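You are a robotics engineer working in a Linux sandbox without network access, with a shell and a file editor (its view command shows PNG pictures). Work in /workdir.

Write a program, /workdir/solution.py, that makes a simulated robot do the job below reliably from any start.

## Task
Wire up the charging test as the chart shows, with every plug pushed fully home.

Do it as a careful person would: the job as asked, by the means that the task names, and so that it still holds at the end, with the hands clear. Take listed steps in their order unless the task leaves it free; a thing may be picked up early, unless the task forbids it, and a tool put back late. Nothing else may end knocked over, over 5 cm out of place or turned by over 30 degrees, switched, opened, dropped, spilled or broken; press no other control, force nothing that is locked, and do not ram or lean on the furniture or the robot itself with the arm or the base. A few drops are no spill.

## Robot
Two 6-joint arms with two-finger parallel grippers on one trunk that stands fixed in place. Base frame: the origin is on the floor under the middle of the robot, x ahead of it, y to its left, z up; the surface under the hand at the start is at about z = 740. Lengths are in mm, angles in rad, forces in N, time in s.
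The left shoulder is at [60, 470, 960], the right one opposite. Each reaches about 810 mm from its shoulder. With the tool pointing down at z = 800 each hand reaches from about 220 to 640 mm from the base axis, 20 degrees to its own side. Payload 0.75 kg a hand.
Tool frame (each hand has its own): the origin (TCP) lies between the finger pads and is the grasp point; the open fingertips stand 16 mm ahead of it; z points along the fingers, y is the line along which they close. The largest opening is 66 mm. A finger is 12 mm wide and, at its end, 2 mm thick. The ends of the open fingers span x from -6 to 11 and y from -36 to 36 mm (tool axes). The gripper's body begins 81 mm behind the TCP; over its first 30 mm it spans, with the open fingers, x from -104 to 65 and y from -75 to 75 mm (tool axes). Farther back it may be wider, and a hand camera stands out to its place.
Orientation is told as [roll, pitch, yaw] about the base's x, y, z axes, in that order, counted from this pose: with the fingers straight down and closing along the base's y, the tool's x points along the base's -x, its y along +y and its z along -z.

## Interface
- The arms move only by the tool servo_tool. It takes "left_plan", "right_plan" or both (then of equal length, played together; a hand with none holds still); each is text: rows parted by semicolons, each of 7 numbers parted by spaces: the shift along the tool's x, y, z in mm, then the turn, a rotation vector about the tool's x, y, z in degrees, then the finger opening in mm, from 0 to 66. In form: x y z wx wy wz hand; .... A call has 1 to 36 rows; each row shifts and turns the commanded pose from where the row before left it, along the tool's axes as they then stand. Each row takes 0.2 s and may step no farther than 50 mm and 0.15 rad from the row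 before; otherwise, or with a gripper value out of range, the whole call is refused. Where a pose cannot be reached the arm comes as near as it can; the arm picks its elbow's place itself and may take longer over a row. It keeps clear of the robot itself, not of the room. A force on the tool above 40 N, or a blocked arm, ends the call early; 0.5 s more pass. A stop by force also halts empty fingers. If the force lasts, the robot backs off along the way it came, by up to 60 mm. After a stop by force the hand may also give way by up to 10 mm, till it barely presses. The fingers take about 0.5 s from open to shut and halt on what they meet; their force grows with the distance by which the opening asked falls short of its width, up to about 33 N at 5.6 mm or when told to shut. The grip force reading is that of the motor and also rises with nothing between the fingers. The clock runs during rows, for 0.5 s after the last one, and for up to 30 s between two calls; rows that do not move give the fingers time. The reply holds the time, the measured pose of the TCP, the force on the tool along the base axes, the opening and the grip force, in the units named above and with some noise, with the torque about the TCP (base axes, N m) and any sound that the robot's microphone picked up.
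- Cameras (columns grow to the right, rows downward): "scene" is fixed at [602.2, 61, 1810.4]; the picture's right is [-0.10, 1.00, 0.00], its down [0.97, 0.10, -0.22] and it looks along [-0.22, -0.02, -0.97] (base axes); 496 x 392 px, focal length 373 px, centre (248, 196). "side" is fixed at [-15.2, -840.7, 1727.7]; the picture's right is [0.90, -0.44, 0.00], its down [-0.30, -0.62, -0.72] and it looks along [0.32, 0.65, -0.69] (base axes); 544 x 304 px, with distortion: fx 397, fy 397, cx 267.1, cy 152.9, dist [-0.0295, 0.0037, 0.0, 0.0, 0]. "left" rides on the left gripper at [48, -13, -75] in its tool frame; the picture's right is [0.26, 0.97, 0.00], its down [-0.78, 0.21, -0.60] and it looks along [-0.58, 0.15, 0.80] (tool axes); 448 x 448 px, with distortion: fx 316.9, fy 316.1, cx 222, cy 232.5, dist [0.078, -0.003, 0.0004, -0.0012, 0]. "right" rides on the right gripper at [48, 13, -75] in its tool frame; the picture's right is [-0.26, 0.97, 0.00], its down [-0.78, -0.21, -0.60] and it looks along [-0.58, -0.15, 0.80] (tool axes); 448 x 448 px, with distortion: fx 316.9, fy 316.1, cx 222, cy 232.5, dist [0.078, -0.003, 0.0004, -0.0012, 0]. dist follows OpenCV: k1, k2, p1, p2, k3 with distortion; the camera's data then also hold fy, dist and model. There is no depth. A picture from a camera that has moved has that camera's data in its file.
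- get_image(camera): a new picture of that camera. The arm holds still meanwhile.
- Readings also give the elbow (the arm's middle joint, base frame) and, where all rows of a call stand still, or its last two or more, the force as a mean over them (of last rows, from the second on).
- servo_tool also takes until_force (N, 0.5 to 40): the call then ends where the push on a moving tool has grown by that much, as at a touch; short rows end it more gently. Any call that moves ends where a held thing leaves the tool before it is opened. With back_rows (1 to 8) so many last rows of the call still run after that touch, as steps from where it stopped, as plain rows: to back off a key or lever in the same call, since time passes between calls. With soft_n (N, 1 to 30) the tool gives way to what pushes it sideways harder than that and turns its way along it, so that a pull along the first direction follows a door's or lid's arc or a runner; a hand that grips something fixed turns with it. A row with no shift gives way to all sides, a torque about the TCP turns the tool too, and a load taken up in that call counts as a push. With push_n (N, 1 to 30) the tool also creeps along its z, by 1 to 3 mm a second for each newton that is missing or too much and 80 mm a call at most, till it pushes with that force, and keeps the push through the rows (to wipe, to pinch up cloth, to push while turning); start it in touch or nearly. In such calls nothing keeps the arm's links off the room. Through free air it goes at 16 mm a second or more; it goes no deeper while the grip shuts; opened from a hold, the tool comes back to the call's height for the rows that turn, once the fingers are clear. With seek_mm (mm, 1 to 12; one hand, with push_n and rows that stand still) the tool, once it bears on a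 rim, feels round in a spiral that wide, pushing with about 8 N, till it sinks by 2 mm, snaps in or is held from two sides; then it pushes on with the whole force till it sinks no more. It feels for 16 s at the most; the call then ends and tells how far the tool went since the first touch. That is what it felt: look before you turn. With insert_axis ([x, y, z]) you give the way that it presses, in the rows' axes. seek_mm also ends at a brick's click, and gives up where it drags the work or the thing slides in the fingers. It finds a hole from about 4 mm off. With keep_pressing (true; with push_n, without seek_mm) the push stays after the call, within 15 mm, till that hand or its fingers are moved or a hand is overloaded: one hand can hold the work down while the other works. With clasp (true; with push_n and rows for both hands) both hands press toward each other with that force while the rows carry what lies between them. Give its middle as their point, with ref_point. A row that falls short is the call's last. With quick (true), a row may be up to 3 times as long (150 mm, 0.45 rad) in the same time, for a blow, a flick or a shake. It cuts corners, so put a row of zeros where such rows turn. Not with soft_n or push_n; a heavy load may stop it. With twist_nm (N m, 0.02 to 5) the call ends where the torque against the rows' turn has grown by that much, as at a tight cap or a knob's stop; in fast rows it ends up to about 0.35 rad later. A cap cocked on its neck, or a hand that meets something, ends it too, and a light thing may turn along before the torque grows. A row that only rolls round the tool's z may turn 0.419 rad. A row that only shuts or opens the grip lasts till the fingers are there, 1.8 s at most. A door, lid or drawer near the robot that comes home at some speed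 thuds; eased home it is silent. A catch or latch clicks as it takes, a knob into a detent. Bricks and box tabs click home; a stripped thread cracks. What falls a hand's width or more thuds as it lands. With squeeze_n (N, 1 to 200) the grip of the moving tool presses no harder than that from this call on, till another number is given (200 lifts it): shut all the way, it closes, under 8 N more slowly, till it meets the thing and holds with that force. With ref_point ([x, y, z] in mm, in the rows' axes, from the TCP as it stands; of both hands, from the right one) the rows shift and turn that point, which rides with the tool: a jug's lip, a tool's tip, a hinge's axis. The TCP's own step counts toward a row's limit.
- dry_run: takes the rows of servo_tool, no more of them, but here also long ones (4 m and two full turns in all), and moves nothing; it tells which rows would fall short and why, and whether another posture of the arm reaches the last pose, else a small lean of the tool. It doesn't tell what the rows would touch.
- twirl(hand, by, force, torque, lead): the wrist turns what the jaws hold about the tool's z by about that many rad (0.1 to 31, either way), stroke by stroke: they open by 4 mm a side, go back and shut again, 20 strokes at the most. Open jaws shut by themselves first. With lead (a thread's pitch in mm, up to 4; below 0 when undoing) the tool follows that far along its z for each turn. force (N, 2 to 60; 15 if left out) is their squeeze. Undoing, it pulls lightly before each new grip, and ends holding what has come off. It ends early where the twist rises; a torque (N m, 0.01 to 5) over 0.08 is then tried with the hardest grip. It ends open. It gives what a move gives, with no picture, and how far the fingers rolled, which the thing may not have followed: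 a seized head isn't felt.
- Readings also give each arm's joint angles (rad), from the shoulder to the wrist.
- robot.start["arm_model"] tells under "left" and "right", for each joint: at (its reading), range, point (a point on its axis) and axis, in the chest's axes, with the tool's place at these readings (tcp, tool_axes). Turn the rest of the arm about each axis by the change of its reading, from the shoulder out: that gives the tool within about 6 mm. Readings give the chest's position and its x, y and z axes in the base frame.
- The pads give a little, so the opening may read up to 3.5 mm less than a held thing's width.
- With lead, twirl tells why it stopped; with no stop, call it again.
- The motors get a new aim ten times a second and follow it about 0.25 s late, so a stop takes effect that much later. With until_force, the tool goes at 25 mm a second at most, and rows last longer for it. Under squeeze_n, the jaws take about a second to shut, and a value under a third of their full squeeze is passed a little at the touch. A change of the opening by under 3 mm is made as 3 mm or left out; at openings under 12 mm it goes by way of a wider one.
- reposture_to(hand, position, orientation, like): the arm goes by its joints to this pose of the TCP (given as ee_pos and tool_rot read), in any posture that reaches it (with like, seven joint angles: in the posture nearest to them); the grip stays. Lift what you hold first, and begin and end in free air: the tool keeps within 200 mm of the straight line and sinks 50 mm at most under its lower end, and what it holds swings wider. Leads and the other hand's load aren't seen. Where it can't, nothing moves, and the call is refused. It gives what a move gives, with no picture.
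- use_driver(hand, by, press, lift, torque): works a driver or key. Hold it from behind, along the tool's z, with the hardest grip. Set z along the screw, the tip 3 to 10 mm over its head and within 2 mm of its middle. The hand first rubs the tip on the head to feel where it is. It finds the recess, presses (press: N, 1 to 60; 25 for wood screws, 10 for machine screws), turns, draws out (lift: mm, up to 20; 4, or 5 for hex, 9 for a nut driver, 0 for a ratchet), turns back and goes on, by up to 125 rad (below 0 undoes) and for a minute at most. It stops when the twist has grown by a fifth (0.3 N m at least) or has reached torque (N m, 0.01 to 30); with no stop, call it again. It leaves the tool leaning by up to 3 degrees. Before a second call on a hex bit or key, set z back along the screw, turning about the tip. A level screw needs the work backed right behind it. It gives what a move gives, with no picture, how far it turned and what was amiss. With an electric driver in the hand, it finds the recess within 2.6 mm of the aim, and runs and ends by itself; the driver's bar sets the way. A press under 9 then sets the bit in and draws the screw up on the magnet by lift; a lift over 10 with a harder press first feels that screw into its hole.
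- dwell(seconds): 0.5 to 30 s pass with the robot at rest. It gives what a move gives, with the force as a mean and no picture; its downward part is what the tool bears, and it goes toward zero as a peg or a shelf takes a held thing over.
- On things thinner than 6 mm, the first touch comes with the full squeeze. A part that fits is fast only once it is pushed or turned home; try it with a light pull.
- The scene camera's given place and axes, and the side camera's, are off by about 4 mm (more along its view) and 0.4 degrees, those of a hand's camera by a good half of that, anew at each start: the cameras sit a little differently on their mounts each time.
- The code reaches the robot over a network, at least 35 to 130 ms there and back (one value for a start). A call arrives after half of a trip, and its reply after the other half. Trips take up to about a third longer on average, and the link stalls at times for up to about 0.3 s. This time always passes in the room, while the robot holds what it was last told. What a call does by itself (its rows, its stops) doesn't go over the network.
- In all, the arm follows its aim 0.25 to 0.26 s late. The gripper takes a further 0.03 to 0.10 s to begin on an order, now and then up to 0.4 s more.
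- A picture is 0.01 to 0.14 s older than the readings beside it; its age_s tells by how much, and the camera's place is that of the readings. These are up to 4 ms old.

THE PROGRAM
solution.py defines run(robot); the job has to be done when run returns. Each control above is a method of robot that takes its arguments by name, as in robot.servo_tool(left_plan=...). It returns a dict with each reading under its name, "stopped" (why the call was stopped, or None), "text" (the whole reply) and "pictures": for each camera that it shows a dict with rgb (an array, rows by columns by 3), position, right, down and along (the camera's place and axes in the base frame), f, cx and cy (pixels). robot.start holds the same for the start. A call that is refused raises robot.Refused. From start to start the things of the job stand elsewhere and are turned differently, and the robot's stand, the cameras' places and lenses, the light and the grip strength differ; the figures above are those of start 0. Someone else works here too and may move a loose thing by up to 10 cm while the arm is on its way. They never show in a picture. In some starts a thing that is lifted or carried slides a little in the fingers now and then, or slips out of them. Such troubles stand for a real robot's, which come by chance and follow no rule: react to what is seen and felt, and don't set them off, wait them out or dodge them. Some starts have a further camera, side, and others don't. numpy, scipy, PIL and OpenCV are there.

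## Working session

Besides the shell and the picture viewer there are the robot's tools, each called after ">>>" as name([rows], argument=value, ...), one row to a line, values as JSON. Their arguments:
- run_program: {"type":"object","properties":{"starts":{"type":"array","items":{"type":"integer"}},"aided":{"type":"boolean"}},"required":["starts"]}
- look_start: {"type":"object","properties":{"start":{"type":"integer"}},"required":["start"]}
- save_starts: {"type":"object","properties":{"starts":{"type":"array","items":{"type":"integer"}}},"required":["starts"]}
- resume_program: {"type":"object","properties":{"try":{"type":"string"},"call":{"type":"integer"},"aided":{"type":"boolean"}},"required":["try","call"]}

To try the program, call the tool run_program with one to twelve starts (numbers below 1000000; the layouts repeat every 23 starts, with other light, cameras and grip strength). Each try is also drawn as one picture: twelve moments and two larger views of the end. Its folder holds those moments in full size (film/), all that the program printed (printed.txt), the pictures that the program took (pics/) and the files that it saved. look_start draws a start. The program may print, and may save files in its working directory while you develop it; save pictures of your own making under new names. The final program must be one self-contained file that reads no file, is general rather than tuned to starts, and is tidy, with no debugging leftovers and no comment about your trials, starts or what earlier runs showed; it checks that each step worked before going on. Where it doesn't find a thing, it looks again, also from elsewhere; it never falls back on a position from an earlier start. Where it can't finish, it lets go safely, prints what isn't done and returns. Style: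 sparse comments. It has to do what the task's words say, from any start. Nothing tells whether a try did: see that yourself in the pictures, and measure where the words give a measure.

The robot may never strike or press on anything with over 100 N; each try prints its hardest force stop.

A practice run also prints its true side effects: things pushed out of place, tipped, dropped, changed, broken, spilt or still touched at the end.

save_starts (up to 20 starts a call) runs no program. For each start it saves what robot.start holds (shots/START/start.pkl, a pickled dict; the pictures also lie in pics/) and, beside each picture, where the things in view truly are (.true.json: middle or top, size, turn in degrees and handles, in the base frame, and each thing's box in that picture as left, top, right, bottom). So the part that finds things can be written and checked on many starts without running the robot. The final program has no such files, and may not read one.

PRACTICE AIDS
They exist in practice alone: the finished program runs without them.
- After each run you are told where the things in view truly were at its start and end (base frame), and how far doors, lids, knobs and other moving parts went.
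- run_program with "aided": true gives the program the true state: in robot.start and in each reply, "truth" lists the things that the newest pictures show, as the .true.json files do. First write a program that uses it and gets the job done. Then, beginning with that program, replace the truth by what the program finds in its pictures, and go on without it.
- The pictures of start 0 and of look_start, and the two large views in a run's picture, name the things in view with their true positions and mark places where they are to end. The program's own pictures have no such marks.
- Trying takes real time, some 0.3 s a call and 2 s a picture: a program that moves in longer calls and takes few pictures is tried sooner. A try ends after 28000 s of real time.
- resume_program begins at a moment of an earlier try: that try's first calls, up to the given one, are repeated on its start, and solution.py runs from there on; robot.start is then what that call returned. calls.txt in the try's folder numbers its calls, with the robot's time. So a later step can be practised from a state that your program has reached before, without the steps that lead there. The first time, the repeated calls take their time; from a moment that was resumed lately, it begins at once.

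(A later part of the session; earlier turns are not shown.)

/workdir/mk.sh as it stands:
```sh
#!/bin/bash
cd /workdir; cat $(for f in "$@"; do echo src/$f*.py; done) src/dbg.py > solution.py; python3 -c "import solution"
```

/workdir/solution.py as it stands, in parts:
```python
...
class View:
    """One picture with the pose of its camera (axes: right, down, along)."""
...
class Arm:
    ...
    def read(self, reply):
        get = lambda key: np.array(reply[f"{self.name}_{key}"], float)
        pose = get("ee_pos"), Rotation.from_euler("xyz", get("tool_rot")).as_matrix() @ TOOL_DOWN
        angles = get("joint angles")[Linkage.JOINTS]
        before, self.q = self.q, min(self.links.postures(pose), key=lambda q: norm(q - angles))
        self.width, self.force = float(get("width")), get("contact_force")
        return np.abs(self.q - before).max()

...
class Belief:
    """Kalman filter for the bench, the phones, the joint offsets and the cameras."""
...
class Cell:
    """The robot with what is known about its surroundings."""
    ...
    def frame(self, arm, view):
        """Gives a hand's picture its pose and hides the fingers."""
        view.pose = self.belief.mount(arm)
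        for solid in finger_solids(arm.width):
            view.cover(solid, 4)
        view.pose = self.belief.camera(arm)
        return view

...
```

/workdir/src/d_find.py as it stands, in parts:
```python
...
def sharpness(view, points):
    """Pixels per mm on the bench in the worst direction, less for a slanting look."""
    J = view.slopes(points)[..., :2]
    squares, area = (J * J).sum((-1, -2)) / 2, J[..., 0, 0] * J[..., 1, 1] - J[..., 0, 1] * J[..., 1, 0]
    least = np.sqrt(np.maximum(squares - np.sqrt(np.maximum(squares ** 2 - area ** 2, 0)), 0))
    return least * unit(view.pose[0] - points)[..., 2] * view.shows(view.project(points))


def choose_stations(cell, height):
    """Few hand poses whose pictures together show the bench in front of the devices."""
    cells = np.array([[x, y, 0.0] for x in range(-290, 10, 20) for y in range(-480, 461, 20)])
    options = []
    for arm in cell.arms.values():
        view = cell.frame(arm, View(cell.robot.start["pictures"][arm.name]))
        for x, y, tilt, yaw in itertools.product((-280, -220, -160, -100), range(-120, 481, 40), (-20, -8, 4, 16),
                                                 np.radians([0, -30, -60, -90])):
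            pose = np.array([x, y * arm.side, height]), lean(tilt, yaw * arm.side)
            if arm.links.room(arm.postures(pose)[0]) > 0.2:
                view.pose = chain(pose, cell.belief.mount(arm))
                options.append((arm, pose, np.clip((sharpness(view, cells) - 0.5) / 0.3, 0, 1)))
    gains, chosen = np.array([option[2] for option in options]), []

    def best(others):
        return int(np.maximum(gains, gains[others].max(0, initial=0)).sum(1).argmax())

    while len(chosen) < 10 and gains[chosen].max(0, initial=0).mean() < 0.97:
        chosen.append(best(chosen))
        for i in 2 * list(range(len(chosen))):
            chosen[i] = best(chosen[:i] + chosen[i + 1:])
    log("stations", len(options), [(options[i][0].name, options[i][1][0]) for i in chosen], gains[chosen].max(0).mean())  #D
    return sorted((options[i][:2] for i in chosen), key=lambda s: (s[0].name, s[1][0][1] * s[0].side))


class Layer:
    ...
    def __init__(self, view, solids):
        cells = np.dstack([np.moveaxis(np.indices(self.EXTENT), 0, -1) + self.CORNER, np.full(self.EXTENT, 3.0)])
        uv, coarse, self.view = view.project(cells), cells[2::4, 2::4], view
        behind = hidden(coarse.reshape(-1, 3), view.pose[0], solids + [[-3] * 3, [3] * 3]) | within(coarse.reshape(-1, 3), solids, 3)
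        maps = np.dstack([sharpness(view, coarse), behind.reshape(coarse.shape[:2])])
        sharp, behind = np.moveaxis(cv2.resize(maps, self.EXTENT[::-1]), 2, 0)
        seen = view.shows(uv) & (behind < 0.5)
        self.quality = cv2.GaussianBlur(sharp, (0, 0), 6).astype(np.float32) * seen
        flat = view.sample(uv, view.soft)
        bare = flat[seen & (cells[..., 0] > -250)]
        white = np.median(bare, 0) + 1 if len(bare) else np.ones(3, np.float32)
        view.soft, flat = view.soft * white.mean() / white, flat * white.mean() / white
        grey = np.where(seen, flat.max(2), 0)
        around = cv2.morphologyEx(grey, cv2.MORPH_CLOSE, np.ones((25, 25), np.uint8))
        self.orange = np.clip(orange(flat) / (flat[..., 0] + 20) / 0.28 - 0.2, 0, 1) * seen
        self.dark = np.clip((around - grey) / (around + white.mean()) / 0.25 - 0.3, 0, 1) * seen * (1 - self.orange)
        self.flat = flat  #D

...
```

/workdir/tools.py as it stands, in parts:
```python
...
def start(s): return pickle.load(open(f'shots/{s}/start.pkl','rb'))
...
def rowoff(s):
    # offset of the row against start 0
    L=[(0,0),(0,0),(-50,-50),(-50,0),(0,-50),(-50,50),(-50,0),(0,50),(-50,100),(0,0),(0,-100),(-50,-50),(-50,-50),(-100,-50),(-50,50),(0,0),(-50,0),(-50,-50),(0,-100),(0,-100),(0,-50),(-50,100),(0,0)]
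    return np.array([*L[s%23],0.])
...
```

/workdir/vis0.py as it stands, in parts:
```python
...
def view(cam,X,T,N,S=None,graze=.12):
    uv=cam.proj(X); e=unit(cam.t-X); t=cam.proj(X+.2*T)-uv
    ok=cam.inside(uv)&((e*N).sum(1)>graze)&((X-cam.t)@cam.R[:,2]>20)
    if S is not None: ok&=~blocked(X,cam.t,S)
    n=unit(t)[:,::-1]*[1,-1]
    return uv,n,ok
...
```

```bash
        self.check_seated(views)
        self.survey = Survey([Layer(view, cell.solids()) for view in views])

    def measure_gap(self, view, socket):
        """How far the plug in a socket stands out, or None if no plug is seen there."""
        plug = self.cell.plug_in(socket)
        size = view.focal[0] / norm(plug.pose[0] - view.pose[0])
        pose, _, share = fit_plug(view, plug.kind, plug.pose, np.diag(spread([4, 0.5, 0.4], 1) ** 2), (5, 4, 3, 2, 2), int(4 + 4 * size))
        score = contrast(view, plug.kind, pose)
        log("  gap", socket, "%.2f %.2f" % (share, score), show(gap(pose, plug.pose)))  #D
        self.fitted = pose  #D
        if share > 0.5 and score > 0.3 and norm(pose[0][1:] - plug.pose[0][1:]) < 2.5:
            return plug.pose[0][0] - pose[0][0]

    def check_seated(self, views):
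        """Looks closely at each plug that does not plainly sit home in these pictures."""
        for socket in sorted(self.cell.seated):
            corners = plug_corners(SOCKETS[socket][0], self.cell.plug_in(socket).pose, 2)
            out = self.measure_gap(max(views, key=lambda view: sharpness(view, corners).min()), socket)
            if out is None or out > 2:
                self.revisit(socket)

    def revisit(self, socket):
        cell = self.cell
        plug = cell.plug_in(socket)
        way = best_way(cell, plug, plug.pose)
        arm, grip = way.arm, jaws(way.tilt)
        cell.take_turn(arm)
        arm.opening = plug.across() + 11
        arm.travel(chain(chain(plug.pose, grip), (-EZ * 36, np.eye(3))), way.posture)
        self.verify(arm, socket, grip)

    def verify(self, arm, socket, grip, heard=False):
        """With the open hand just behind a socket: notes whether its plug is home, and presses it in if not."""
        cell = self.cell
        cell.seated.add(socket)
        for _ in range(3):
            view = cell.look(arm)
            out = self.measure_gap(view, socket)
            snap(view, "after", [plug_outline(view, SOCKETS[socket][0], self.fitted)[0]])  #D
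            if heard if out is None else out < 2.2 + heard:
                return
            if out is None:
                break
            plug = cell.plug_in(socket)
            plug.pose = shifted(plug.pose, -EX * out)
            self.hold = pinch(cell, arm, plug, grip)
            snaps = cell.snaps
            self.hold.move(self.hold.pose(), push=10, ramp=3)
            self.hold.press(socket)
            heard = cell.snaps > snaps
            self.let_go()
        if out is None:
            cell.seated.discard(socket)
        else:
            cell.doubtful.add(socket)
        raise Trouble(f"the plug is not home in {socket}")

    def choose(self, link):
        """The plug to fetch next for a connection, its socket, and its other end."""
        cell, black = self.cell, SOCKETS[link[0]][0] == "round"
        links = [c for c in CHART if (SOCKETS[c[0]][0] == "round") == black and not set(c) <= cell.seated]
        seated = [cell.plug_in(socket) for c in links for socket in c if socket in cell.seated]
        kinds = [SOCKETS[socket][0] for socket in link]
        leads = self.survey.leads(kinds, len(links), seated, self.leads)
        self.leads = leads + [lead for lead in self.leads if lead[0].kind != kinds[0]]
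        sure = 6 - 2 * self.failures[link]
        for socket, other in (link, link[::-1]):
            if other in cell.seated:
                for a, b, margin in leads:
                    if other in (a.socket, b.socket) and margin > sure:
                        return (a, socket, b) if b.socket else (b, socket, a)
                raise Trouble(f"the cord from {other} cannot be followed")
        loose = sorted((lead for lead in leads if not (lead[0].socket or lead[1].socket)),
                       key=lambda lead: lead[0].pose[0][1] + lead[1].pose[0][1])
        empty = sorted((c for c in links if not set(c) & cell.seated), key=lambda c: SOCKETS[c[0]][1] + SOCKETS[c[1]][1])
        if not loose or len(loose) < len(empty) and self.failures[link] < 2:
            raise Trouble("a lead is missing")
        a, b, _ = loose[min(empty.index(link), len(loose) - 1)]
        if black and a.pose[0][1] > b.pose[0][1]:
            a, b = b, a

        def bother(plug, socket, mate):
            drag = max(0, norm(mate.tail() - cell.plug_in(socket).tail()) - 230)
            return drag + 40 * (plug is b) + 100 * (not plug.upright() or not best_way(cell, plug, self.before(socket)))

        options = sorted([(a, link[0], b), (b, link[1], a)], key=lambda option: bother(*option))
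        return options[self.failures[link] // 2 % 2]

    def before(self, socket):
        return shifted(self.cell.plug_in(socket).pose, -EX * 6)

    def staging(self, plug, socket, mate):
        """A way to a clear place on the bench from where the plug can be brought to its socket."""
        spots, goal = [], self.before(socket)
        for x, y, yaw in itertools.product(range(-80, -221, -28), range(-420, 421, 30), (0, -0.6, 0.6)):
            spot = Plug(plug.kind, (np.array([x, y, plug.half[2]]), turn(yaw)))
            away = norm(spot.pose[0] - plug.pose[0])
            if away > 35 and not (mate.socket and norm(spot.tail() - mate.tail()) > 215):
                cost = 0.5 * away + 0.7 * norm(spot.pose[0] - goal[0]) + 25 * abs(yaw)
                spots.append((cost + 0.5 * self.survey.mess(spot.pose, -22, 26, 0.5, 20), spot))
        for _, spot in sorted(spots, key=lambda option: option[0]):
            around = [shifted(spot.pose, d) for d in (EY * 20, -EY * 20)]
            if all(best_way(self.cell, Plug(plug.kind, pose), goal, (40, 24)) for pose in around):
                way = best_way(self.cell, plug, spot.pose, (40, 24, 10, -10), (0, 1))
                if way:
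                    return way
        raise Trouble("the plug is out of reach")

    def pick(self, way):
        """Takes a plug from the bench and lifts it."""
        cell, arm, plug, survey = self.cell, way.arm, way.plug, self.survey
        edge, (back, front) = plug.across() / 2, (-4, 9) if way.flip else (-9, 4)

        def bother(along, space):
            return survey.mess(plug.level(), along + back, along + front, edge + 2, edge + space + 4) + \
                1.5 * abs(along + 2) + 3 * (7 - space)

        along, space = min(itertools.product((-8, -5, -2, 1, 4, 6), (7, 4.5)), key=lambda option: bother(*option))
        grip, draped = jaws(way.tilt, way.flip, along), survey.mess(plug.level(), along, 26, edge + 4, edge + 10) > 14
        log("pick", arm.name, plug.kind, plug.pose[0], "tilt", way.tilt, way.flip, "rating %.2f" % way.rating, along, space, draped, way.posture)  #D
        cell.take_turn(arm)
        arm.opening = plug.across() + 2 * space
        arm.travel(shifted(chain(plug.level(), grip), EZ * 28), way.posture)
        view = cell.look(arm)
        seen = identify(view, plug.kind, plug.pose[0], heading(plug.pose[1]), 4, 25)
        log("  above %.2f" % seen.score, seen.upright(), show(gap(seen.pose, plug.pose)))  #D
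        snap(view, "above", [plug_outline(view, plug.kind, seen.pose)[0]])  #D
        if seen.score < 0.5 or norm(seen.pose[0] - plug.pose[0]) > 12:
            raise Trouble("the plug is no longer there")
        if seen.across() > plug.across():
            arm.grip(seen.across() + 2 * space)
        hold = self.hold = pinch(cell, arm, seen, grip)
        if abs(arm.width + 1.1 - seen.across()) > 1.6:
            self.let_go()
            raise Trouble("the fingers did not shut on the plug alone")
        hold.look(0.7, [2, 0.5, 2])
        out = chain(hold.pose(), (np.array([-28, 0, 5]), np.eye(3)))
        if not (draped and cell.clear(arm, hold.tool(out), plug)):
            out = hold.pose()
        hold.move(out, at_height(out, LIFT), step=14)
        return hold

    def fetch(self, plug, socket, mate, restage):
        cell = self.cell
        way = plug.upright() and not restage and best_way(cell, plug, self.before(socket))
        if not way:
            way = self.staging(plug, socket, mate)
            log("STAGE", way.goal[0], heading(way.goal[1]))  #D
            hold = self.pick(way)
            hold.lay(way.goal)
            plug.pose, self.hold = way.goal, None
            return
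        hold = self.pick(way)
        if not hold.plug.upright():
            raise Trouble("the plug lies on its side")
        front = hold.facing(socket, -STAND_OFF)
        hold.move(at_height(front, LIFT), front, step=25, rest=1)
        hold.look(0.5, [1, 2, 1])
        hold.move(hold.facing(socket, -6), step=8)
        if not hold.look(0.3, [0.5, 1, 0.5]):
            raise Trouble("the plug cannot be made out in the fingers")
        snaps = cell.snaps
        hold.insert(socket)
        self.let_go()
        plug.pose = cell.plug_in(socket).pose
        self.verify(way.arm, socket, jaws(way.tilt), cell.snaps > snaps)
        log("SEATED", socket)  #D

    def let_go(self):
        hold, self.hold = self.hold, None
        hold.release()

    def recover(self):
        """Lays down whatever is held and lifts the hands."""
        hold, self.hold = self.hold, None
        if hold and hold.pose()[0][2] > 15 and hold.arm.width > 4:
            try:
                here = hold.pose()
                spot = np.r_[min(here[0][0], -95), here[0][1:]], turn(heading(here[1]))
                hold.move(spot, step=12, ramp=3)
                hold.lay(spot)
                return
            except Trouble:
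                pass
        if hold:
            hold.release()

    def open_links(self):
        return [link for link in CHART if not set(link) <= self.cell.seated - self.cell.doubtful]

    def work(self):
        self.calibrate()
        restage = False
        for _ in range(45):
            link = min(self.open_links(), key=lambda c: self.failures[c] // 5, default=None)
            if link and self.failures[link] >= 10:
                return
            try:
                self.look_around((240, 200, 275)[self.failures.get(link, 0) % 3])
                if not link:
                    return
                log("=====", link)  #D
                self.fetch(*self.choose(link), restage)
                restage = False
            except (Trouble, self.cell.robot.Refused) as trouble:
                log("TROUBLE", trouble)  #D
                self.failures[link or CHART[-1]] += 1
                self.recover()


def run(robot):
    job = Job(robot)
    try:
        job.work()
    except Trouble as trouble:
        print("Stopped:", trouble)
    job.recover()
    for arm in job.cell.arms.values():
        arm.park()
    for link in job.open_links():
        print("Not done: %s to %s" % link)
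E
python3 - <<'E'
p='/workdir/src/c_arm.py';s=open(p).read()
s=s[:s.index('    def look(self, arm):')]+'''    def absorb(self, view, arm):
        """Refines the calibration with a hand's picture, if it shows the devices."""
        share = self.belief.absorb(view, arm)
        if share > 0.45 and self.belief.follow_phones(view):
            share = self.belief.absorb(view, arm)
        return share

    def look(self, arm):
        view = self.frame(arm, self.picture(arm.name))
        self.absorb(view, arm)
        return view

    def take_turn(self, arm):
        self.active = arm
        for other in self.arms.values():
            if other is not arm:
                other.park()

    def plug_in(self, socket):
        kind = SOCKETS[socket][0]
        return Plug(kind, chain(self.belief.socket(socket), (-EX * PLUGS[kind][0][0], np.eye(3))), socket=socket)

    def solids(self, without=None):
        """Boxes around the devices and the plugs that sit in them."""
        return np.array([*self.belief.solids(), *(self.plug_in(s).solid() for s in self.seated if s != without)])

    def clear(self, arm, pose, plug):
        """Whether the hand, open around a plug, keeps off the devices and the robot's deck."""
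        fingers = [a + (b - a) * u for solid in finger_solids(plug.across() + 12)
                   for a, b in itertools.combinations(solid, 2) for u in (0, 0.25, 0.5, 0.75)]
        base = chain(self.belief.bench(), pose)
        wrist = base[0] - base[1][:, 2] * arm.links.links[4, 2] - arm.links.shoulder
        return not within(np.r_[BODY, fingers] @ pose[1].T + pose[0], self.solids(plug.socket), 2.5).any() and \\
            (BODY @ base[1][0]).min() + base[0][0] > DECK_X and norm(wrist[:2]) > 150
'''
s=s.replace('''        self.arms = {name: Arm(self, name, robot.start) for name in HANDS}
''','''        self.arms = {name: Arm(self, name, robot.start) for name in HANDS}
        self.active, self.seated, self.doubtful = None, set(), set()
''')
s=s.replace('''        """Looks for each phone along its cradle, in case it has slid."""
        field = view.gradients()
        i = self.visible(view)[0]
''','''        """Looks for each phone along its cradle; tells whether one has slid."""
        field, i, slid = view.gradients(), self.visible(view)[0], False
''').replace('''            log("phone", part, len(own), shift, scores[0], max(scores))  #D
''','').replace('''                self.loosen(part, [1.5, 0.5, 0.005])
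''','''                self.loosen(part, [1.5, 0.5, 0.005])
                log("PHONE", part, len(own), shift, scores[0], max(scores))  #D
                slid = True
        return slid
''')
s=s.replace('''        log("absorb", arm.name, "n", len(i), "blur %.1f share %.2f" % (blur, share))  #D''','''        if share < 0.7: log("absorb", arm.name, "n", len(i), "blur %.1f share %.2f" % (blur, share))  #D''')
open(p,'w').write(s)
p='/workdir/src/dbg.py';s=open(p).read()
s=s.replace("def snap(","""def show(d): return d*[1,1,1,57.3,57.3,57.3]
def sketch(sv, leads, trails, out=None):
    b=sv.quality.argmax(0)
    im=(np.take_along_axis(np.array([l.flat for l in sv.layers]),b[None,...,None],0)[0]*(sv.quality.max(0)>0)[...,None]).clip(0,255).astype(np.uint8)[...,::-1].copy()
    line=lambda c,closed,col:cv2.polylines(im,[((c-Layer.CORNER)[:,::-1]*16).astype(np.int32)],closed,col,1,cv2.LINE_AA,4)
    for lead,t,col in zip(leads,trails,[(255,0,0),(0,150,0),(255,0,255),(0,0,0)]):
        for q in lead[:2]:
            c=np.array([[1,1],[1,-1],[-1,-1],[-1,1]])*q.half[:2];line(np.r_[c[:1],[[q.half[0]+q.nose,0]],c[1:]]@q.level()[1][:2,:2].T+q.pose[0][:2],True,col)
        if t:
            trail,i,_=t;pts=[]
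            for place,par in trail[::-1]: pts.append(place[i]);i=par[i]
            line(np.array(pts),False,col)
    sv.picture=im[::-1,::-1]
    if REC: cv2.imwrite('s_%04d_survey.jpg'%len(REC),sv.picture,[1,88])
def snap(""")
s=s.replace("for u in view.project(np.array(P)): cv2","for u in view.project(np.array(P)).clip(-999,999): cv2")
s=s.replace("    REC.append(r)","    r['seated'] = set(cell.seated); REC.append(r)")
s=s.replace("    finally:","    except Exception:\n        import traceback; log(traceback.format_exc()); raise\n    finally:")
open(p,'w').write(s)
E
./mk.sh a_ b_ c_ d_ e_ f_
cat > t4.py <<'E'
from rep import *
import time
quiet()
ims=[]
for s in (0,3,5,10,16,19):
    R=Rep(f'013_start{s}');t=time.time()
    sv=S.Survey([S.Layer(seen(R,i),R.B.solids()) for i in pics(R)[6:]])
    S.log=lambda *a:print(*a) if 'lead' in a[0] else None
    sv.leads(['round','round'],1,[],[]);L=sv.leads(['wide','narrow'],4,[],[]);quiet();print('start',s,time.time()-t)
    ims+=[sv.picture]
sheet(ims,2);cv2.imwrite('v/m.jpg',cv2.resize(cv2.imread('v/m.jpg'),None,fx=.7,fy=.7,interpolation=cv2.INTER_AREA))
E
python3 t4.py | sed 's/np.float64//g;s/array//g'
```

```text
  lead (([-110., -229.]), -15, 0.78) (([ -84., -128.]), -15, 0.79) cost 16 margin 59 [(294.0), (294.0)]
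  lead (([-74.,  36.]), -2, 0.96) (([-76., -69.]), 1, 0.87) cost 24 margin 35 [(297.0), (297.0)]
  lead (([-71., 377.]), -16, 1.0) (([-102.,  278.]), -16, 0.99) cost 4 margin 71 [(294.0), (294.0)]
  lead (([-143.,   62.]), 34, 0.87) (([-62., -12.]), 36, 0.99) cost 20 margin 36 [(294.0), (294.0)]
  lead (([-205., -265.]), 24, 0.87) (([-163., -361.]), 23, 0.95) cost 15 margin 60 [(297.0), (294.0)]
start 0 10.053712606430054
  lead (([-128., -136.]), -13, 0.75) (([-150., -238.]), -12, 0.73) cost 42 margin 33 [(291.0), (291.0)]
  lead (([ -84., -294.]), -5, 0.98) (([-105., -398.]), -3, 0.52) cost 25 margin 50 [(285.0), (285.0)]
  lead (([-59.,  35.]), -6, 0.94) (([-79., -70.]), -2, 0.97) cost 9 margin 33 [(294.0), (294.0)]
  lead (([-116.,   73.]), 29, 0.9) (([-48., -13.]), 30, 0.96) cost 10 margin 42 [(297.0), (294.0)]
  lead (([-144.,  256.]), -21, 0.85) (([-179.,  159.]), -20, 0.82) cost 19 margin 56 [(294.0), (294.0)]
start 3 11.643075466156006
  lead (([ -77., -116.]), -6, 0.92) (([ -89., -219.]), -7, 0.92) cost 10 margin 65 [(294.0), (294.0)]
  lead (([-73., 133.]), -9, 0.98) (([-89.,  28.]), -5, 0.99) cost 5 margin 28 [(294.0), (294.0)]
  lead (([-11., 366.]), -24, 0.98) (([-54., 271.]), -24, 0.96) cost 6 margin 69 [(294.0), (294.0)]
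  lead (([-70., 193.]), 10, 0.95) (([-51.,  92.]), 11, 0.99) cost 6 margin 28 [(297.0), (297.0)]
  lead (([-120., -178.]), -6, 0.84) (([-131., -282.]), -7, 0.81) cost 22 margin 53 [(297.0), (294.0)]
start 5 7.794547080993652
  lead (([-148., -136.]), 13, 0.74) (([-173.,  -35.]), 14, 0.73) cost 42 margin 33 [(291.0), (291.0)]
  lead (([-76., 289.]), 28, 0.98) (([-28., 197.]), 25, 0.99) cost 8 margin 40 [(294.0), (294.0)]
  lead (([-116.,  196.]), -8, 0.97) (([-141.,   96.]), -10, 0.97) cost 9 margin 40 [(294.0), (294.0)]
  lead (([ -55., -335.]), 5, 0.8) (([ -48., -439.]), 2, 0.86) cost 27 margin 48 [(294.0), (294.0)]
  lead (([-77., 152.]), -25, 0.91) (([-115.,   52.]), -25, 0.98) cost 12 margin 42 [(297.0), (297.0)]
start 10 9.549189329147339
  lead (([-166.,  -43.]), 22, 0.98) (([-128., -140.]), 22, 0.96) cost 57 margin 18 [None, (291.0)]
  lead (([-100.,  238.]), -18, 0.86) (([-132.,  139.]), -18, 0.84) cost 18 margin 34 [(294.0), (294.0)]
  lead (([-46.,  84.]), -10, 0.97) (([-60., -19.]), -10, 0.98) cost 6 margin 69 [(297.0), (297.0)]
  lead (([-156.,  181.]), 28, 0.85) (([-104.,   90.]), 31, 0.62) cost 20 margin 34 [(294.0), (294.0)]
  lead (([ -91., -271.]), -7, 0.98) (([-103., -375.]), -8, 1.0) cost 3 margin 72 [(294.0), (294.0)]
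start 16 10.08197021484375
  lead (([-98., -35.]), -9, 0.91) (([-113., -138.]), -8, 0.87) cost 9 margin 66 [(294.0), (294.0)]
  lead (([-128.,  337.]), -20, 0.89) (([-163.,  241.]), -20, 0.82) cost 17 margin 58 [(294.0), (294.0)]
  lead (([-118.,  179.]), 28, 0.92) (([-68.,  89.]), 29, 0.92) cost 20 margin 55 [(294.0), (294.0)]
  lead (([-169., -259.]), 26, 0.82) (([-123., -353.]), 25, 0.87) cost 20 margin 55 [(294.0), (294.0)]
  lead (([-192.,  132.]), 9, 0.72) (([-176.,   29.]), 9, 0.89) cost 17 margin 58 [(294.0), (294.0)]
start 19 9.859343767166138
```

View /workdir/v/m.jpg

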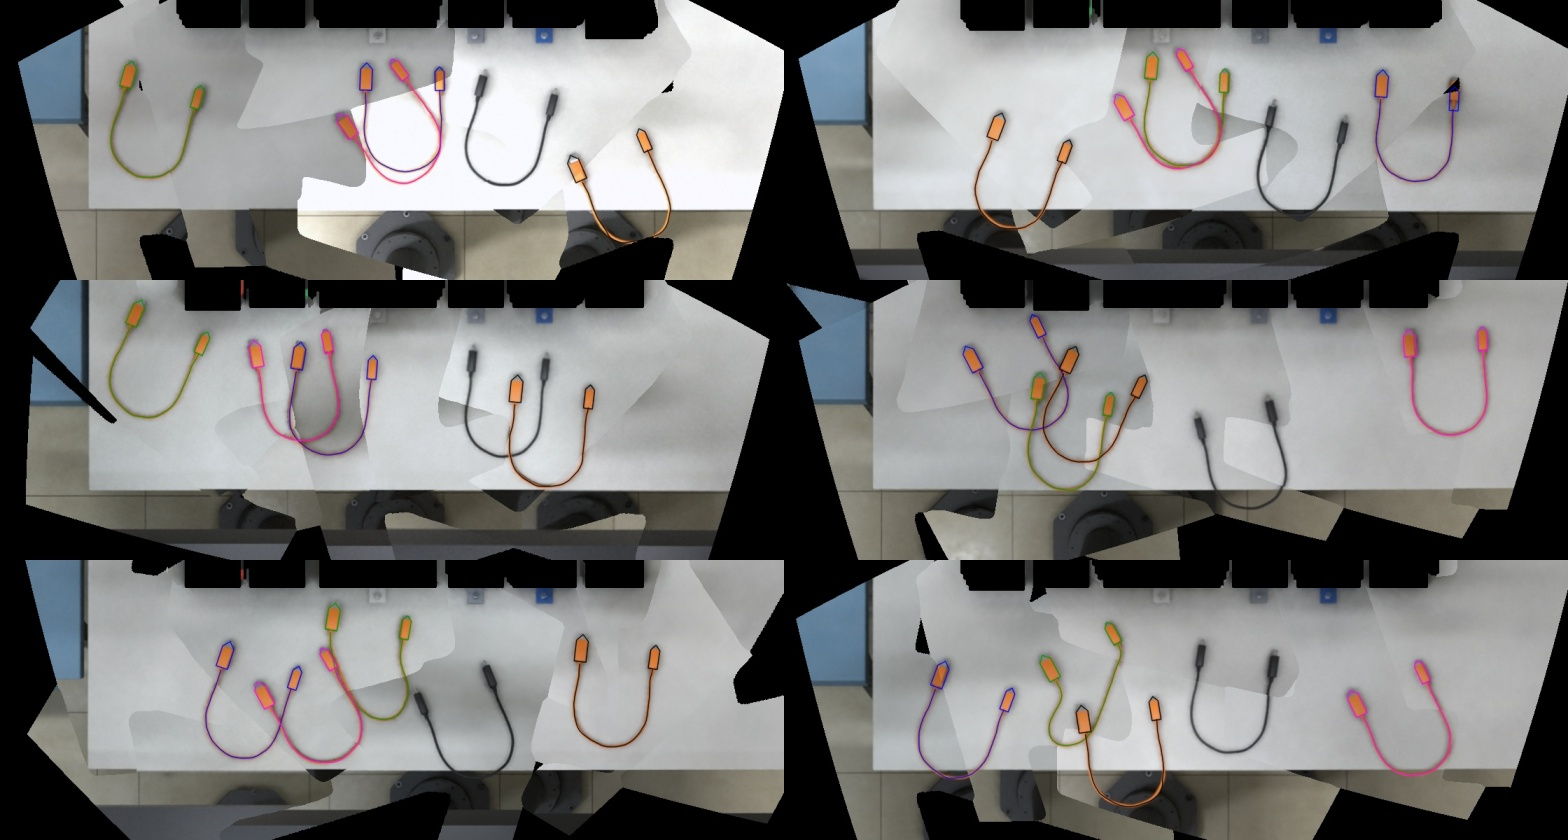

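```bash
cd /workdir && python3 - <<'E'
p='src/d_find.py';s=open(p).read()
s=s.replace('''        self.dark = np.clip((around - grey) / (around + white.mean()) / 0.25 - 0.3, 0, 1) * seen * (1 - self.orange)
''','''        off_bench = np.clip(3 - 4 * around / white.mean(), 0, 0.6)
        self.dark = np.clip((around - grey) / (around + white.mean()) / 0.25 - 0.3, off_bench, 1) * seen * (1 - self.orange)
''')
s=s.replace('''        view = cell.frame(arm, View(cell.robot.start["pictures"][arm.name]))
''','''        view = cell.frame(arm, View(cell.robot.start["pictures"][arm.name]))
        view.free = cv2.erode(view.free, np.ones((21, 21), np.uint8), borderValue=0)
''')
s=s.replace("np.clip((sharpness(view, cells) - 0.5) / 0.3, 0, 1)","np.sqrt(np.clip((sharpness(view, cells) - 0.35) / 0.45, 0, 1))").replace(".mean() < 0.97:",".mean() < 0.99:")
open(p,'w').write(s)
E
./mk.sh a_ b_ c_ d_ e_ f_ && python3 - <<'E'
from tools import *
import solution as S,time
S.log=lambda *a:print(a[-1],end=' ')
np.set_printoptions(linewidth=220, suppress=True, precision=2)
class R: pass
for s in (0,3,8,10,13):
  for h in (200,240,280):
    r=R();r.start=start(s);c=S.Cell(r);c.belief=S.Belief(np.r_[np.array([537,0,740.])+rowoff(s),0]);t=time.time()
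    st=S.choose_stations(c,h);print(s,h,len(st))
E
```

```text
0.9910689601365892 0 200 7
0.9902402970781208 0 240 7
0.9938007696108024 0 280 8
0.993835096907932 3 200 8
0.9916937856454017 3 240 7
0.9938422985005321 3 280 8
0.9905560973451434 8 200 7
0.9911742912904711 8 240 7
0.9913589228187374 8 280 7
0.9950340790766552 10 200 8
0.9910521724051897 10 240 7
0.9923611494208007 10 280 8
0.9942353122668866 13 200 7
0.9950284756897798 13 240 7
0.9950091263241433 13 280 8
```

>>> run_program(starts=[0,2,7], aided=true)

```text
start 0: the program ran to its end; ended at 1604 s after 943 calls; force stops 0; side effects: none; picture: runs/015_start0/film.png
truly, at the start (base frame, mm): charging lead middle [366.0, 351.0, 742.0]; wide plug middle [466.0, 376.0, 744.0], turned -106.0 degrees; narrow plug middle [437.0, 277.0, 744.0], turned -106.0 degrees; charging lead middle [367.0, -25.0, 742.0]; wide plug middle [398.0, 66.0, 744.0], turned -56.0 degrees; narrow plug middle [477.0, -9.0, 744.0], turned -54.0 degrees; charging lead middle [376.0, -16.0, 743.0]; wide plug middle [466.0, 36.0, 744.0], turned -92.0 degrees; narrow plug middle [463.0, -69.0, 744.0], turned -88.0 degrees; charging lead middle [274.0, -347.0, 741.0]; wide plug middle [336.0, -265.0, 744.0], turned -68.0 degrees; narrow plug middle [376.0, -361.0, 744.0], turned -68.0 degrees; power lead middle [357.0, -157.0, 742.0]; round plug middle [457.0, -130.0, 745.0], turned -105.0 degrees; round plug middle [431.0, -230.0, 745.0], turned -105.0 degrees; cased phone middle [611.0, 163.0, 776.0], turned -90.0 degrees
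truly, at the end (base frame, mm): charging lead middle [458.0, 153.0, 780.0]; wide plug middle [526.0, 41.0, 776.0], turned -91.0 degrees; narrow plug middle [527.0, 255.0, 776.0], turned 90.0 degrees; charging lead middle [454.0, 121.0, 761.0]; wide plug middle [526.0, 80.0, 776.0], turned -91.0 degrees; narrow plug middle [527.0, 163.0, 776.0], turned -90.0 degrees; charging lead middle [463.0, -114.0, 767.0]; wide plug middle [526.0, -1.0, 776.0], turned -89.0 degrees; narrow plug middle [510.0, -250.0, 750.0], turned -129.0 degrees; charging lead middle [455.0, -238.0, 765.0]; wide plug middle [527.0, -238.0, 776.0], turned -90.0 degrees; narrow plug middle [526.0, -315.0, 776.0], turned -103.0 degrees; power lead middle [437.0, -83.0, 763.0]; round plug middle [527.0, -40.0, 776.0], turned -89.0 degrees; round plug middle [526.0, -120.0, 775.0], turned -89.0 degrees; speaker cover middle [518.0, 600.0, 754.0], turned -90.0 degrees
truly, parts that move: blue return box left inner wall turns from 90 (shut) to 0 (open) degrees: 0 at the start, 0 to 0 on the way, 0 at the end
Not done: HUB 3 to METER IN
Not done: METER OUT to YELLOW phone

start 2: the program ran to its end; ended at 976 s after 630 calls; force stops 0; side effects: none; picture: runs/015_start2/film.png
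truly, at the start (base frame, mm): charging lead middle [308.0, 303.0, 743.0]; wide plug middle [409.0, 324.0, 744.0], turned -109.0 degrees; narrow plug middle [375.0, 225.0, 745.0], turned -109.0 degrees; charging lead middle [371.0, 202.0, 742.0]; wide plug middle [466.0, 242.0, 744.0], turned -98.0 degrees; narrow plug middle [452.0, 139.0, 744.0], turned -98.0 degrees; charging lead middle [326.0, 53.0, 742.0]; wide plug middle [429.0, 55.0, 744.0], turned -119.0 degrees; narrow plug middle [378.0, -36.0, 744.0], turned -119.0 degrees; charging lead middle [295.0, -452.0, 742.0]; wide plug middle [352.0, -366.0, 744.0], turned -64.0 degrees; narrow plug middle [398.0, -460.0, 744.0], turned -64.0 degrees; power lead middle [299.0, -252.0, 742.0]; round plug middle [350.0, -162.0, 745.0], turned -59.0 degrees; round plug middle [403.0, -252.0, 745.0], turned -59.0 degrees; cased phone middle [561.0, 113.0, 776.0], turned -90.0 degrees
truly, at the end (base frame, mm): charging lead middle [425.0, 21.0, 762.0]; wide plug middle [475.0, -11.0, 775.0], turned -84.0 degrees; narrow plug middle [477.0, 113.0, 776.0], turned -90.0 degrees; charging lead middle [423.0, 133.0, 775.0]; wide plug middle [476.0, 32.0, 776.0], turned -96.0 degrees; narrow plug middle [477.0, 205.0, 776.0], turned -90.0 degrees; charging lead middle [402.0, -148.0, 764.0]; wide plug middle [477.0, -50.0, 776.0], turned -90.0 degrees; narrow plug middle [477.0, -248.0, 776.0], turned -91.0 degrees; charging lead middle [388.0, -329.0, 763.0]; wide plug middle [476.0, -288.0, 776.0], turned -90.0 degrees; narrow plug middle [477.0, -368.0, 776.0], turned -90.0 degrees; power lead middle [387.0, -131.0, 762.0]; round plug middle [477.0, -90.0, 776.0], turned -89.0 degrees; round plug middle [477.0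, -170.0, 776.0], turned -91.0 degrees; speaker cover middle [468.0, 550.0, 754.0], turned -90.0 degrees

start 7: the program ran to its end; ended at 1432 s after 934 calls; force stops 0; side effects: none; picture: runs/015_start7/film.png
truly, at the start (base frame, mm): charging lead middle [403.0, 350.0, 742.0]; wide plug middle [475.0, 424.0, 744.0], turned -75.0 degrees; narrow plug middle [502.0, 324.0, 744.0], turned -75.0 degrees; charging lead middle [322.0, 160.0, 742.0]; wide plug middle [400.0, 227.0, 744.0], turned -80.0 degrees; narrow plug middle [418.0, 124.0, 744.0], turned -80.0 degrees; charging lead middle [321.0, 23.0, 742.0]; wide plug middle [407.0, 79.0, 744.0], turned -88.0 degrees; narrow plug middle [411.0, -25.0, 744.0], turned -88.0 degrees; charging lead middle [284.0, -214.0, 742.0]; wide plug middle [386.0, -224.0, 745.0], turned -126.0 degrees; narrow plug middle [325.0, -308.0, 744.0], turned -126.0 degrees; power lead middle [304.0, -161.0, 743.0]; round plug middle [355.0, -71.0, 745.0], turned -60.0 degrees; round plug middle [408.0, -160.0, 745.0], turned -60.0 degrees; cased phone middle [611.0, 213.0, 776.0], turned -90.0 degrees
truly, at the end (base frame, mm): charging lead middle [457.0, 202.0, 776.0]; wide plug middle [526.0, 91.0, 775.0], turned -91.0 degrees; narrow plug middle [527.0, 305.0, 776.0], turned 90.0 degrees; charging lead middle [458.0, 194.0, 760.0]; wide plug middle [526.0, 131.0, 776.0], turned -91.0 degrees; narrow plug middle [526.0, 212.0, 775.0], turned -87.0 degrees; charging lead middle [453.0, -48.0, 760.0]; wide plug middle [526.0, 50.0, 776.0], turned -89.0 degrees; narrow plug middle [527.0, -148.0, 776.0], turned -91.0 degrees; charging lead middle [450.0, -170.0, 755.0]; wide plug middle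 [518.0, -144.0, 748.0], turned -91.0 degrees; narrow plug middle [526.0, -266.0, 776.0], turned -96.0 degrees; power lead middle [438.0, -35.0, 761.0]; round plug middle [527.0, 10.0, 776.0], turned -89.0 degrees; round plug middle [526.0, -70.0, 776.0], turned -89.0 degrees; blue return box left inner wall middle [423.0, -653.0, 741.0], turned to 0.0 degrees (shut 90.0, open 0.0)
truly, parts that move: blue return box left inner wall turns from 90 (shut) to 0 (open) degrees: 0 at the start, 0 to 0 on the way, 0 at the end
Not done: METER OUT to YELLOW phone
```

```bash
cd /workdir; for s in 0 2 7; do echo "--- $s"; grep -c tap runs/015_start$s/say.txt; grep "=====\|SEATED\|TROUBLE\|STAGE\|Error\|PHONE" runs/015_start$s/say.txt | cut -c1-140; done
```

```text
--- 0
12
[13] PHONE 3 97 -12.447128905518202 -11.59812643384775 28.14160004728749
[35] ===== ('HUB 1', 'GREEN phone')
[60] SEATED HUB 1
[80] ===== ('HUB 1', 'GREEN phone')
[80] STAGE [-108.    0.    4.] 0.0
[114] ===== ('HUB 1', 'GREEN phone')
[135] SEATED GREEN phone
[153] ===== ('HUB 2', 'RED phone')
[173] SEATED HUB 2
[191] ===== ('HUB 2', 'RED phone')
[213] SEATED RED phone
[231] ===== ('HUB 3', 'METER IN')
[231] TROUBLE the plug is out of reach
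[248] ===== ('HUB 3', 'METER IN')
[248] TROUBLE the plug is out of reach
[263] ===== ('HUB 3', 'METER IN')
[263] STAGE [-80. -90.   4.] 0.0
[294] ===== ('HUB 3', 'METER IN')
[294] TROUBLE the plug is out of reach
[317] ===== ('HUB 3', 'METER IN')
[317] TROUBLE the plug is out of reach
[334] ===== ('HUB 3', 'METER IN')
[356] SEATED METER IN
[357] TROUBLE it found no way there; nothing moved
[373] ===== ('METER OUT', 'YELLOW phone')
[398] SEATED METER OUT
[415] ===== ('METER OUT', 'YELLOW phone')
[442] SEATED YELLOW phone
[459] ===== ('SUPPLY OUT', 'HUB IN')
[483] SEATED SUPPLY OUT
[502] TROUBLE the plug is not home in METER OUT
[523] TROUBLE the plug is not home in YELLOW phone
[542] ===== ('METER OUT', 'YELLOW phone')
[542] TROUBLE a lead is missing
[557] ===== ('METER OUT', 'YELLOW phone')
[557] TROUBLE a lead is missing
[572] ===== ('METER OUT', 'YELLOW phone')
[572] TROUBLE a lead is missing
[589] ===== ('METER OUT', 'YELLOW phone')
[589] TROUBLE a lead is missing
[606] ===== ('SUPPLY OUT', 'HUB IN')
[615] TROUBLE the fingers did not come down around the plug
[632] ===== ('SUPPLY OUT', 'HUB IN')
[658] SEATED HUB IN
[673] ===== ('HUB 3', 'METER IN')
[695] SEATED HUB 3
[712] ===== ('METER OUT', 'YELLOW phone')
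[712] TROUBLE a lead is missing
[735] ===== ('METER OUT', 'YELLOW phone')
[735] TROUBLE a lead is missing
[752] ===== ('METER OUT', 'YELLOW phone')
[752] TROUBLE a lead is missing
[767] ===== ('METER OUT', 'YELLOW phone')
[796] SEATED METER OUT
[817] TROUBLE the plug is not home in METER IN
[834] ===== ('HUB 3', 'METER IN')
[834] TROUBLE the plug is out of reach
[856] ===== ('HUB 3', 'METER IN')
[856] TROUBLE the plug is out of reach
[875] ===== ('HUB 3', 'METER IN')
[875] TROUBLE the plug is out of reach
[890] ===== ('HUB 3', 'METER IN')
[890] TROUBLE the plug is out of reach
[912] ===== ('HUB 3', 'METER IN')
[912] TROUBLE the plug is out of reach
[933] ===== ('METER OUT', 'YELLOW phone')
[933] STAGE [ -80. -240.    4.] 0.0
[939] TROUBLE the plug is no longer there
--- 2
32
[35] ===== ('HUB 1', 'GREEN phone')
[59] SEATED HUB 1
[76] ===== ('HUB 1', 'GREEN phone')
[101] SEATED GREEN phone
[118] ===== ('HUB 2', 'RED phone')
[141] SEATED HUB 2
[156] ===== ('HUB 2', 'RED phone')
[186] SEATED RED phone
[204] TROUBLE the plug is not home in GREEN phone
[219] ===== ('HUB 1', 'GREEN phone')
[244] SEATED GREEN phone
[263] ===== ('HUB 3', 'METER IN')
[263] TROUBLE a lead is missing
[280] ===== ('HUB 3', 'METER IN')
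[281] TROUBLE it found no way there; nothing moved
[296] ===== ('HUB 3', 'METER IN')
[325] SEATED METER IN
[340] ===== ('HUB 3', 'METER IN')
[372] SEATED HUB 3
[387] ===== ('METER OUT', 'YELLOW phone')
[418] SEATED METER OUT
[435] ===== ('METER OUT', 'YELLOW phone')
[460] SEATED YELLOW phone
[481] ===== ('SUPPLY OUT', 'HUB IN')
[503] SEATED SUPPLY OUT
[522] ===== ('SUPPLY OUT', 'HUB IN')
[605] SEATED HUB IN
--- 7
80
[35] ===== ('HUB 1', 'GREEN phone')
[62] SEATED HUB 1
[76] ===== ('HUB 1', 'GREEN phone')
[123] SEATED GREEN phone
[139] ===== ('HUB 2', 'RED phone')
[165] SEATED HUB 2
[181] ===== ('HUB 2', 'RED phone')
[211] SEATED RED phone
[227] ===== ('HUB 3', 'METER IN')
[262] SEATED HUB 3
[276] ===== ('HUB 3', 'METER IN')
[339] TROUBLE the plug does not go in
[363] ===== ('HUB 3', 'METER IN')
[388] SEATED METER IN
[403] ===== ('METER OUT', 'YELLOW phone')
[431] SEATED METER OUT
[448] ===== ('METER OUT', 'YELLOW phone')
[510] TROUBLE the plug does not go in
[536] ===== ('METER OUT', 'YELLOW phone')
[601] TROUBLE the plug does not go in
[626] ===== ('METER OUT', 'YELLOW phone')
[674] SEATED YELLOW phone
[691] ===== ('SUPPLY OUT', 'HUB IN')
[691] TROUBLE a lead is missing
[710] ===== ('SUPPLY OUT', 'HUB IN')
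[735] SEATED SUPPLY OUT
[758] TROUBLE the plug is not home in METER OUT
[778] ===== ('METER OUT', 'YELLOW phone')
[778] TROUBLE the plug is out of reach
[792] ===== ('METER OUT', 'YELLOW phone')
[792] TROUBLE the plug is out of reach
[811] ===== ('METER OUT', 'YELLOW phone')
[811] TROUBLE the plug is out of reach
[829] ===== ('SUPPLY OUT', 'HUB IN')
[850] SEATED HUB IN
[868] ===== ('METER OUT', 'YELLOW phone')
[868] TROUBLE the plug is out of reach
[882] ===== ('METER OUT', 'YELLOW phone')
[882] TROUBLE the plug is out of reach
[901] ===== ('METER OUT', 'YELLOW phone')
[901] TROUBLE the plug is out of reach
[919] ===== ('METER OUT', 'YELLOW phone')
[919] TROUBLE the plug is out of reach
[934] ===== ('METER OUT', 'YELLOW phone')
[934] TROUBLE the plug is out of reach
```

```bash
cd /workdir && cat > sh.sh <<'E'
#!/bin/bash
# sh.sh run start from to
awk -v a=$3 -v b=$4 -F'[][]' '$2+0>=a && $2+0<=b' runs/$1*_start$2/say.txt | sed 's/np.float64//g;s/array//g;s/  */ /g;s/\[ /[/g' | grep -v "${5:-candidate}" | cut -c1-${W:-170}
E
chmod +x sh.sh; ./sh.sh 015 0 36 231 | head -90
```

```text
[38] above 1.00 True [-0.48 -0.28 0.65 -0.32 0.52 0.14]
[45] at miss 1.6 share 1.00 [-0.42 -0.57 -0.19 0.21 0.17 0.42] [0.73 -0.83 -1.05 -0.06 -0.23 -0.23]
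[46] width 15.9 17.0
[47] hand 1.00 [0.58 -0.26 -0.07 -0.28 0.07 -0.25] w 15.9
[50] hand 1.00 [-0. 0. 0.01 0.15 -0.1 0.1 ] w 15.7
[52] hand 1.00 [-0.02 0.02 -0.04 0.07 -0.11 0.06] w 15.7
[54] tap 0 aim [0. 0.] drift [0. 0.] from [-5.19 0.26 -0.49] landed [1.62 -0.13 0.28] [-10.9 2.1 -0.6]
[55] press 15 [3.54 -0.75 0.26] [-15.3 2.3 -0.9]
[56] REPLY None ['heard: snap']
[56] press 19 [7.83 -0.53 0.43] [-15. -0.7 -3.4]
[60] gap HUB 1 1.00 1.00 [-0.42 0.53 -0.22 0.72 -0.33 0.3 ]
[60] SEATED HUB 1
[77] gap HUB 1 0.00 0.00 [-7.94 1.46 -0.26 0.78 -0.61 -2.78]
[80] gap HUB 1 1.00 1.00 [-0.56 0.45 -0.18 0.49 -0.22 0.14]
[80] ===== ('HUB 1', 'GREEN phone')
[80] lead ('HUB 1', 0, 1.0) (([-61., -11.]), 31, 0.92) cost -40 margin 24 [(288.0), None]
[80] lead (([-75., 378.]), -15, 1.0) (([-102., 278.]), -15, 0.98) cost -3 margin 78 [(294.0), (294.0)]
[80] lead (([-205., -267.]), 22, 0.68) (([-164., -362.]), 22, 0.8) cost 18 margin 57 [(294.0), (294.0)]
[80] lead (([-72., 41.]), -21, 0.88) (([-80., -59.]), -26, 0.96) cost 12 margin 24 [(294.0), (294.0)]
[80] STAGE [-108. 0. 4.] 0.0
[80] pick right narrow [-61.27 -10.59 3.99] tilt 40 0 rating 0.65 -2 7 False [0.9 0.61 1.46 2.65 -0.5 -2.35]
[84] above 1.00 True [0.17 -0.16 0.4 0.51 0.24 -0.55]
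[90] at miss 0.8 share 0.95 [-0.49 -0.18 -0.02 -0.19 -0.14 0.3 ] [-0.22 -0.7 -0.18 -0.11 -0.22 -0.09]
[91] width 11.9 13.0
[92] hand 1.00 [-0.06 -0.02 0.22 -0.03 -0.2 0.12] w 11.9
[114] gap HUB 1 1.00 0.86 [-0.69 0.34 0.12 -0.49 -0.88 0.99]
[114] ===== ('HUB 1', 'GREEN phone')
[114] lead ('HUB 1', 0, 1.0) (([-106., -0.]), -5, 0.99) cost -43 margin 21 [(288.0), None]
[114] lead (([-74., 378.]), -15, 1.0) (([-102., 278.]), -14, 0.98) cost -3 margin 78 [(294.0), (294.0)]
[114] lead (([-68., 45.]), -48, 0.85) (([-147., -27.]), -57, 0.99) cost 9 margin 21 [(294.0), (294.0)]
[114] lead (([-205., -267.]), 22, 0.69) (([-164., -362.]), 22, 0.69) cost 21 margin 54 [(294.0), (294.0)]
[114] pick left narrow [-106.43 -0.09 3.81] tilt 40 0 rating 0.65 -2 7 False [1.09 0.71 1.27 -0.76 0.92 1.42]
[116] above 1.00 True [-0.67 0.38 0.6 -0.54 -0.06 0.66]
[120] at miss 0.7 share 1.00 [0.07 0.01 0.15 0.12 0.06 0.1 ] [-0.32 0.45 -0.22 0.24 0.13 0.07]
[121] width 11.9 13.0
[122] hand 0.88 [0.12 -0.63 0.53 0.11 -0.16 -0.86] w 11.9
[125] hand 1.00 [-0.11 -0.03 -0.2 -0.19 -1.04 -0.01] w 11.9
[127] hand 1.00 [-0.02 -0.01 -0.02 -0.03 -0.3 -0. ] w 11.9
[129] tap 0 aim [0. 0.] drift [0. 0.] from [-4.28 -0.54 -0.06] landed [1.91 -1.55 0.85] [-14. 5. 1.9]
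[130] press 15 [4.25 -1.62 0.81] [-16.9 2. 2.2]
[131] REPLY None ['heard: snap']
[131] press 19 [7.71 -1.23 1.82] [-22.5 4.2 1.3]
[135] gap GREEN phone 1.00 1.00 [1.24 -0.09 -0.24 0.52 0.11 0.15]
[135] SEATED GREEN phone
[150] gap GREEN phone 1.00 0.96 [0.42 0.05 -0.02 0.09 0.04 0.55]
[150] gap HUB 1 0.00 0.00 [-8.24 2.01 -0.34 0.75 -0.59 -2.69]
[153] gap HUB 1 1.00 1.00 [-0.51 0.6 -0.19 0.48 -0.16 0.06]
[153] ===== ('HUB 2', 'RED phone')
[153] lead (([-74., 378.]), -15, 1.0) (([-102., 278.]), -14, 0.99) cost -4 margin 79 [(294.0), (294.0)]
[153] lead (([-57., 45.]), -97, 0.76) (([-148., 19.]), -91, 0.99) cost 13 margin 62 [(294.0), (294.0)]
[153] lead (([-205., -266.]), 22, 0.77) (([-164., -362.]), 22, 0.73) cost 15 margin 60 [(294.0), (294.0)]
[153] pick left wide [-74.29 378.08 4.18] tilt 24 0 rating 0.41 -2 7 False [0.21 0.14 2.13 0.04 0.48 -0.08]
[155] above 1.00 True [0.71 -0.52 0.29 -0.32 0.15 -0.9 ]
[158] at miss 1.1 share 0.86 [0.02 -0.14 -0.13 -0.41 0.05 -0.5 ] [0.64 -0.36 0.82 0.08 0.02 -0.01]
[159] width 15.7 17.0
[160] hand 1.00 [-0.06 -0.05 -0.18 -0.06 0.03 0.52] w 15.7
[163] hand 0.86 [-0.37 -0.08 0.15 -0.18 0.1 0.15] w 15.7
[165] hand 1.00 [-0.16 -0.02 0.06 -0.03 -0.23 -0.05] w 15.7
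[167] tap 0 aim [0. 0.] drift [0. 0.] from [-5.39 -0.76 0.41] landed [2.95 0.09 0.16] [-7.3 -3.6 -0.9]
[168] press 15 [4.93 -0.31 0.03] [-18.1 4. 0.1]
[169] REPLY None ['heard: snap']
[169] press 19 [9.34 -0.51 -0.03] [-18.4 0.1 -0.3]
[173] gap HUB 2 1.00 1.00 [-0.4 0.79 0.34 -0.4 0.73 -1.25]
[173] SEATED HUB 2
[188] gap GREEN phone 1.00 0.95 [0.37 0.15 -0.01 0.11 0. 0.33]
[188] gap HUB 1 0.00 0.00 [-7.92 1.46 -0.26 0.78 -0.61 -2.8 ]
[191] absorb left n 281 blur 1.4 share 0.63
[191] gap HUB 1 1.00 1.00 [-0.51 0.66 -0.24 0.71 -0.23 0.24]
[191] gap HUB 2 1.00 0.99 [0.31 0.61 -0.15 0.35 -0.53 -1.51]
[191] ===== ('HUB 2', 'RED phone')
[191] lead ('HUB 2', 0, 1.0) (([-89., 230.]), 49, 0.91) cost -25 margin 17 [(288.0), None]
[191] lead (([-57., 45.]), -97, 0.69) (([-148., 20.]), -91, 0.99) cost 8 margin 60 [(294.0), (294.0)]
[191] lead (([-205., -266.]), 22, 0.85) (([-164., -362.]), 22, 0.8) cost 9 margin 66 [(294.0), (294.0)]
[191] pick left narrow [-88.78 229.75 3.82] tilt 40 0 rating 0.65 -2 7 True [0.85 0.53 1.6 -0.74 1.25 2.04]
[193] above 1.00 True [0.4 -0.81 1.05 -0.79 -0.64 -0.1 ]
[198] at miss 0.6 share 1.00 [-0.12 -0.13 -0.02 0.19 0.21 0.02] [0.51 0.17 0.37 0.17 0.25 -0.14]
[199] width 11.9 13.0
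[200] hand 0.88 [0.54 0.01 1.03 -0.25 -0.46 -1.02] w 11.9
[203] hand 1.00 [-0.12 -0.06 -0.25 -0.02 -2.21 0.48] w 11.9
[205] hand 1.00 [0.02 0.03 -0.01 -0.02 0.15 0.03] w 11.9
[207] tap 0 aim [0. 0.] drift [0. 0.] from [-3.38 1.88 -0.37] landed [1.78 -0.5 0.72] [-10.4 1.4 1. ]
[208] press 15 [4.06 -0.6 1.81] [-17.8 2.8 1. ]
[209] REPLY None ['heard: snap']
[209] press 19 [7.55 -0.61 3.29] [-18.9 2.6 0.6]
[213] gap RED phone 1.00 1.00 [1.1 0.18 -0.27 0.47 -0.52 0.5 ]
[213] SEATED RED phone
[217] absorb left n 304 blur 1.4 share 0.70
[219] absorb left n 101 blur 1.4 share 0.68
[228] gap GREEN phone 1.00 0.96 [0.34 0.05 -0.04 0.03 0.18 0.53]
[228] gap HUB 1 0.00 0.00 [-7.89 1.44 -0.25 0.79 -0.6 -2.82]
```

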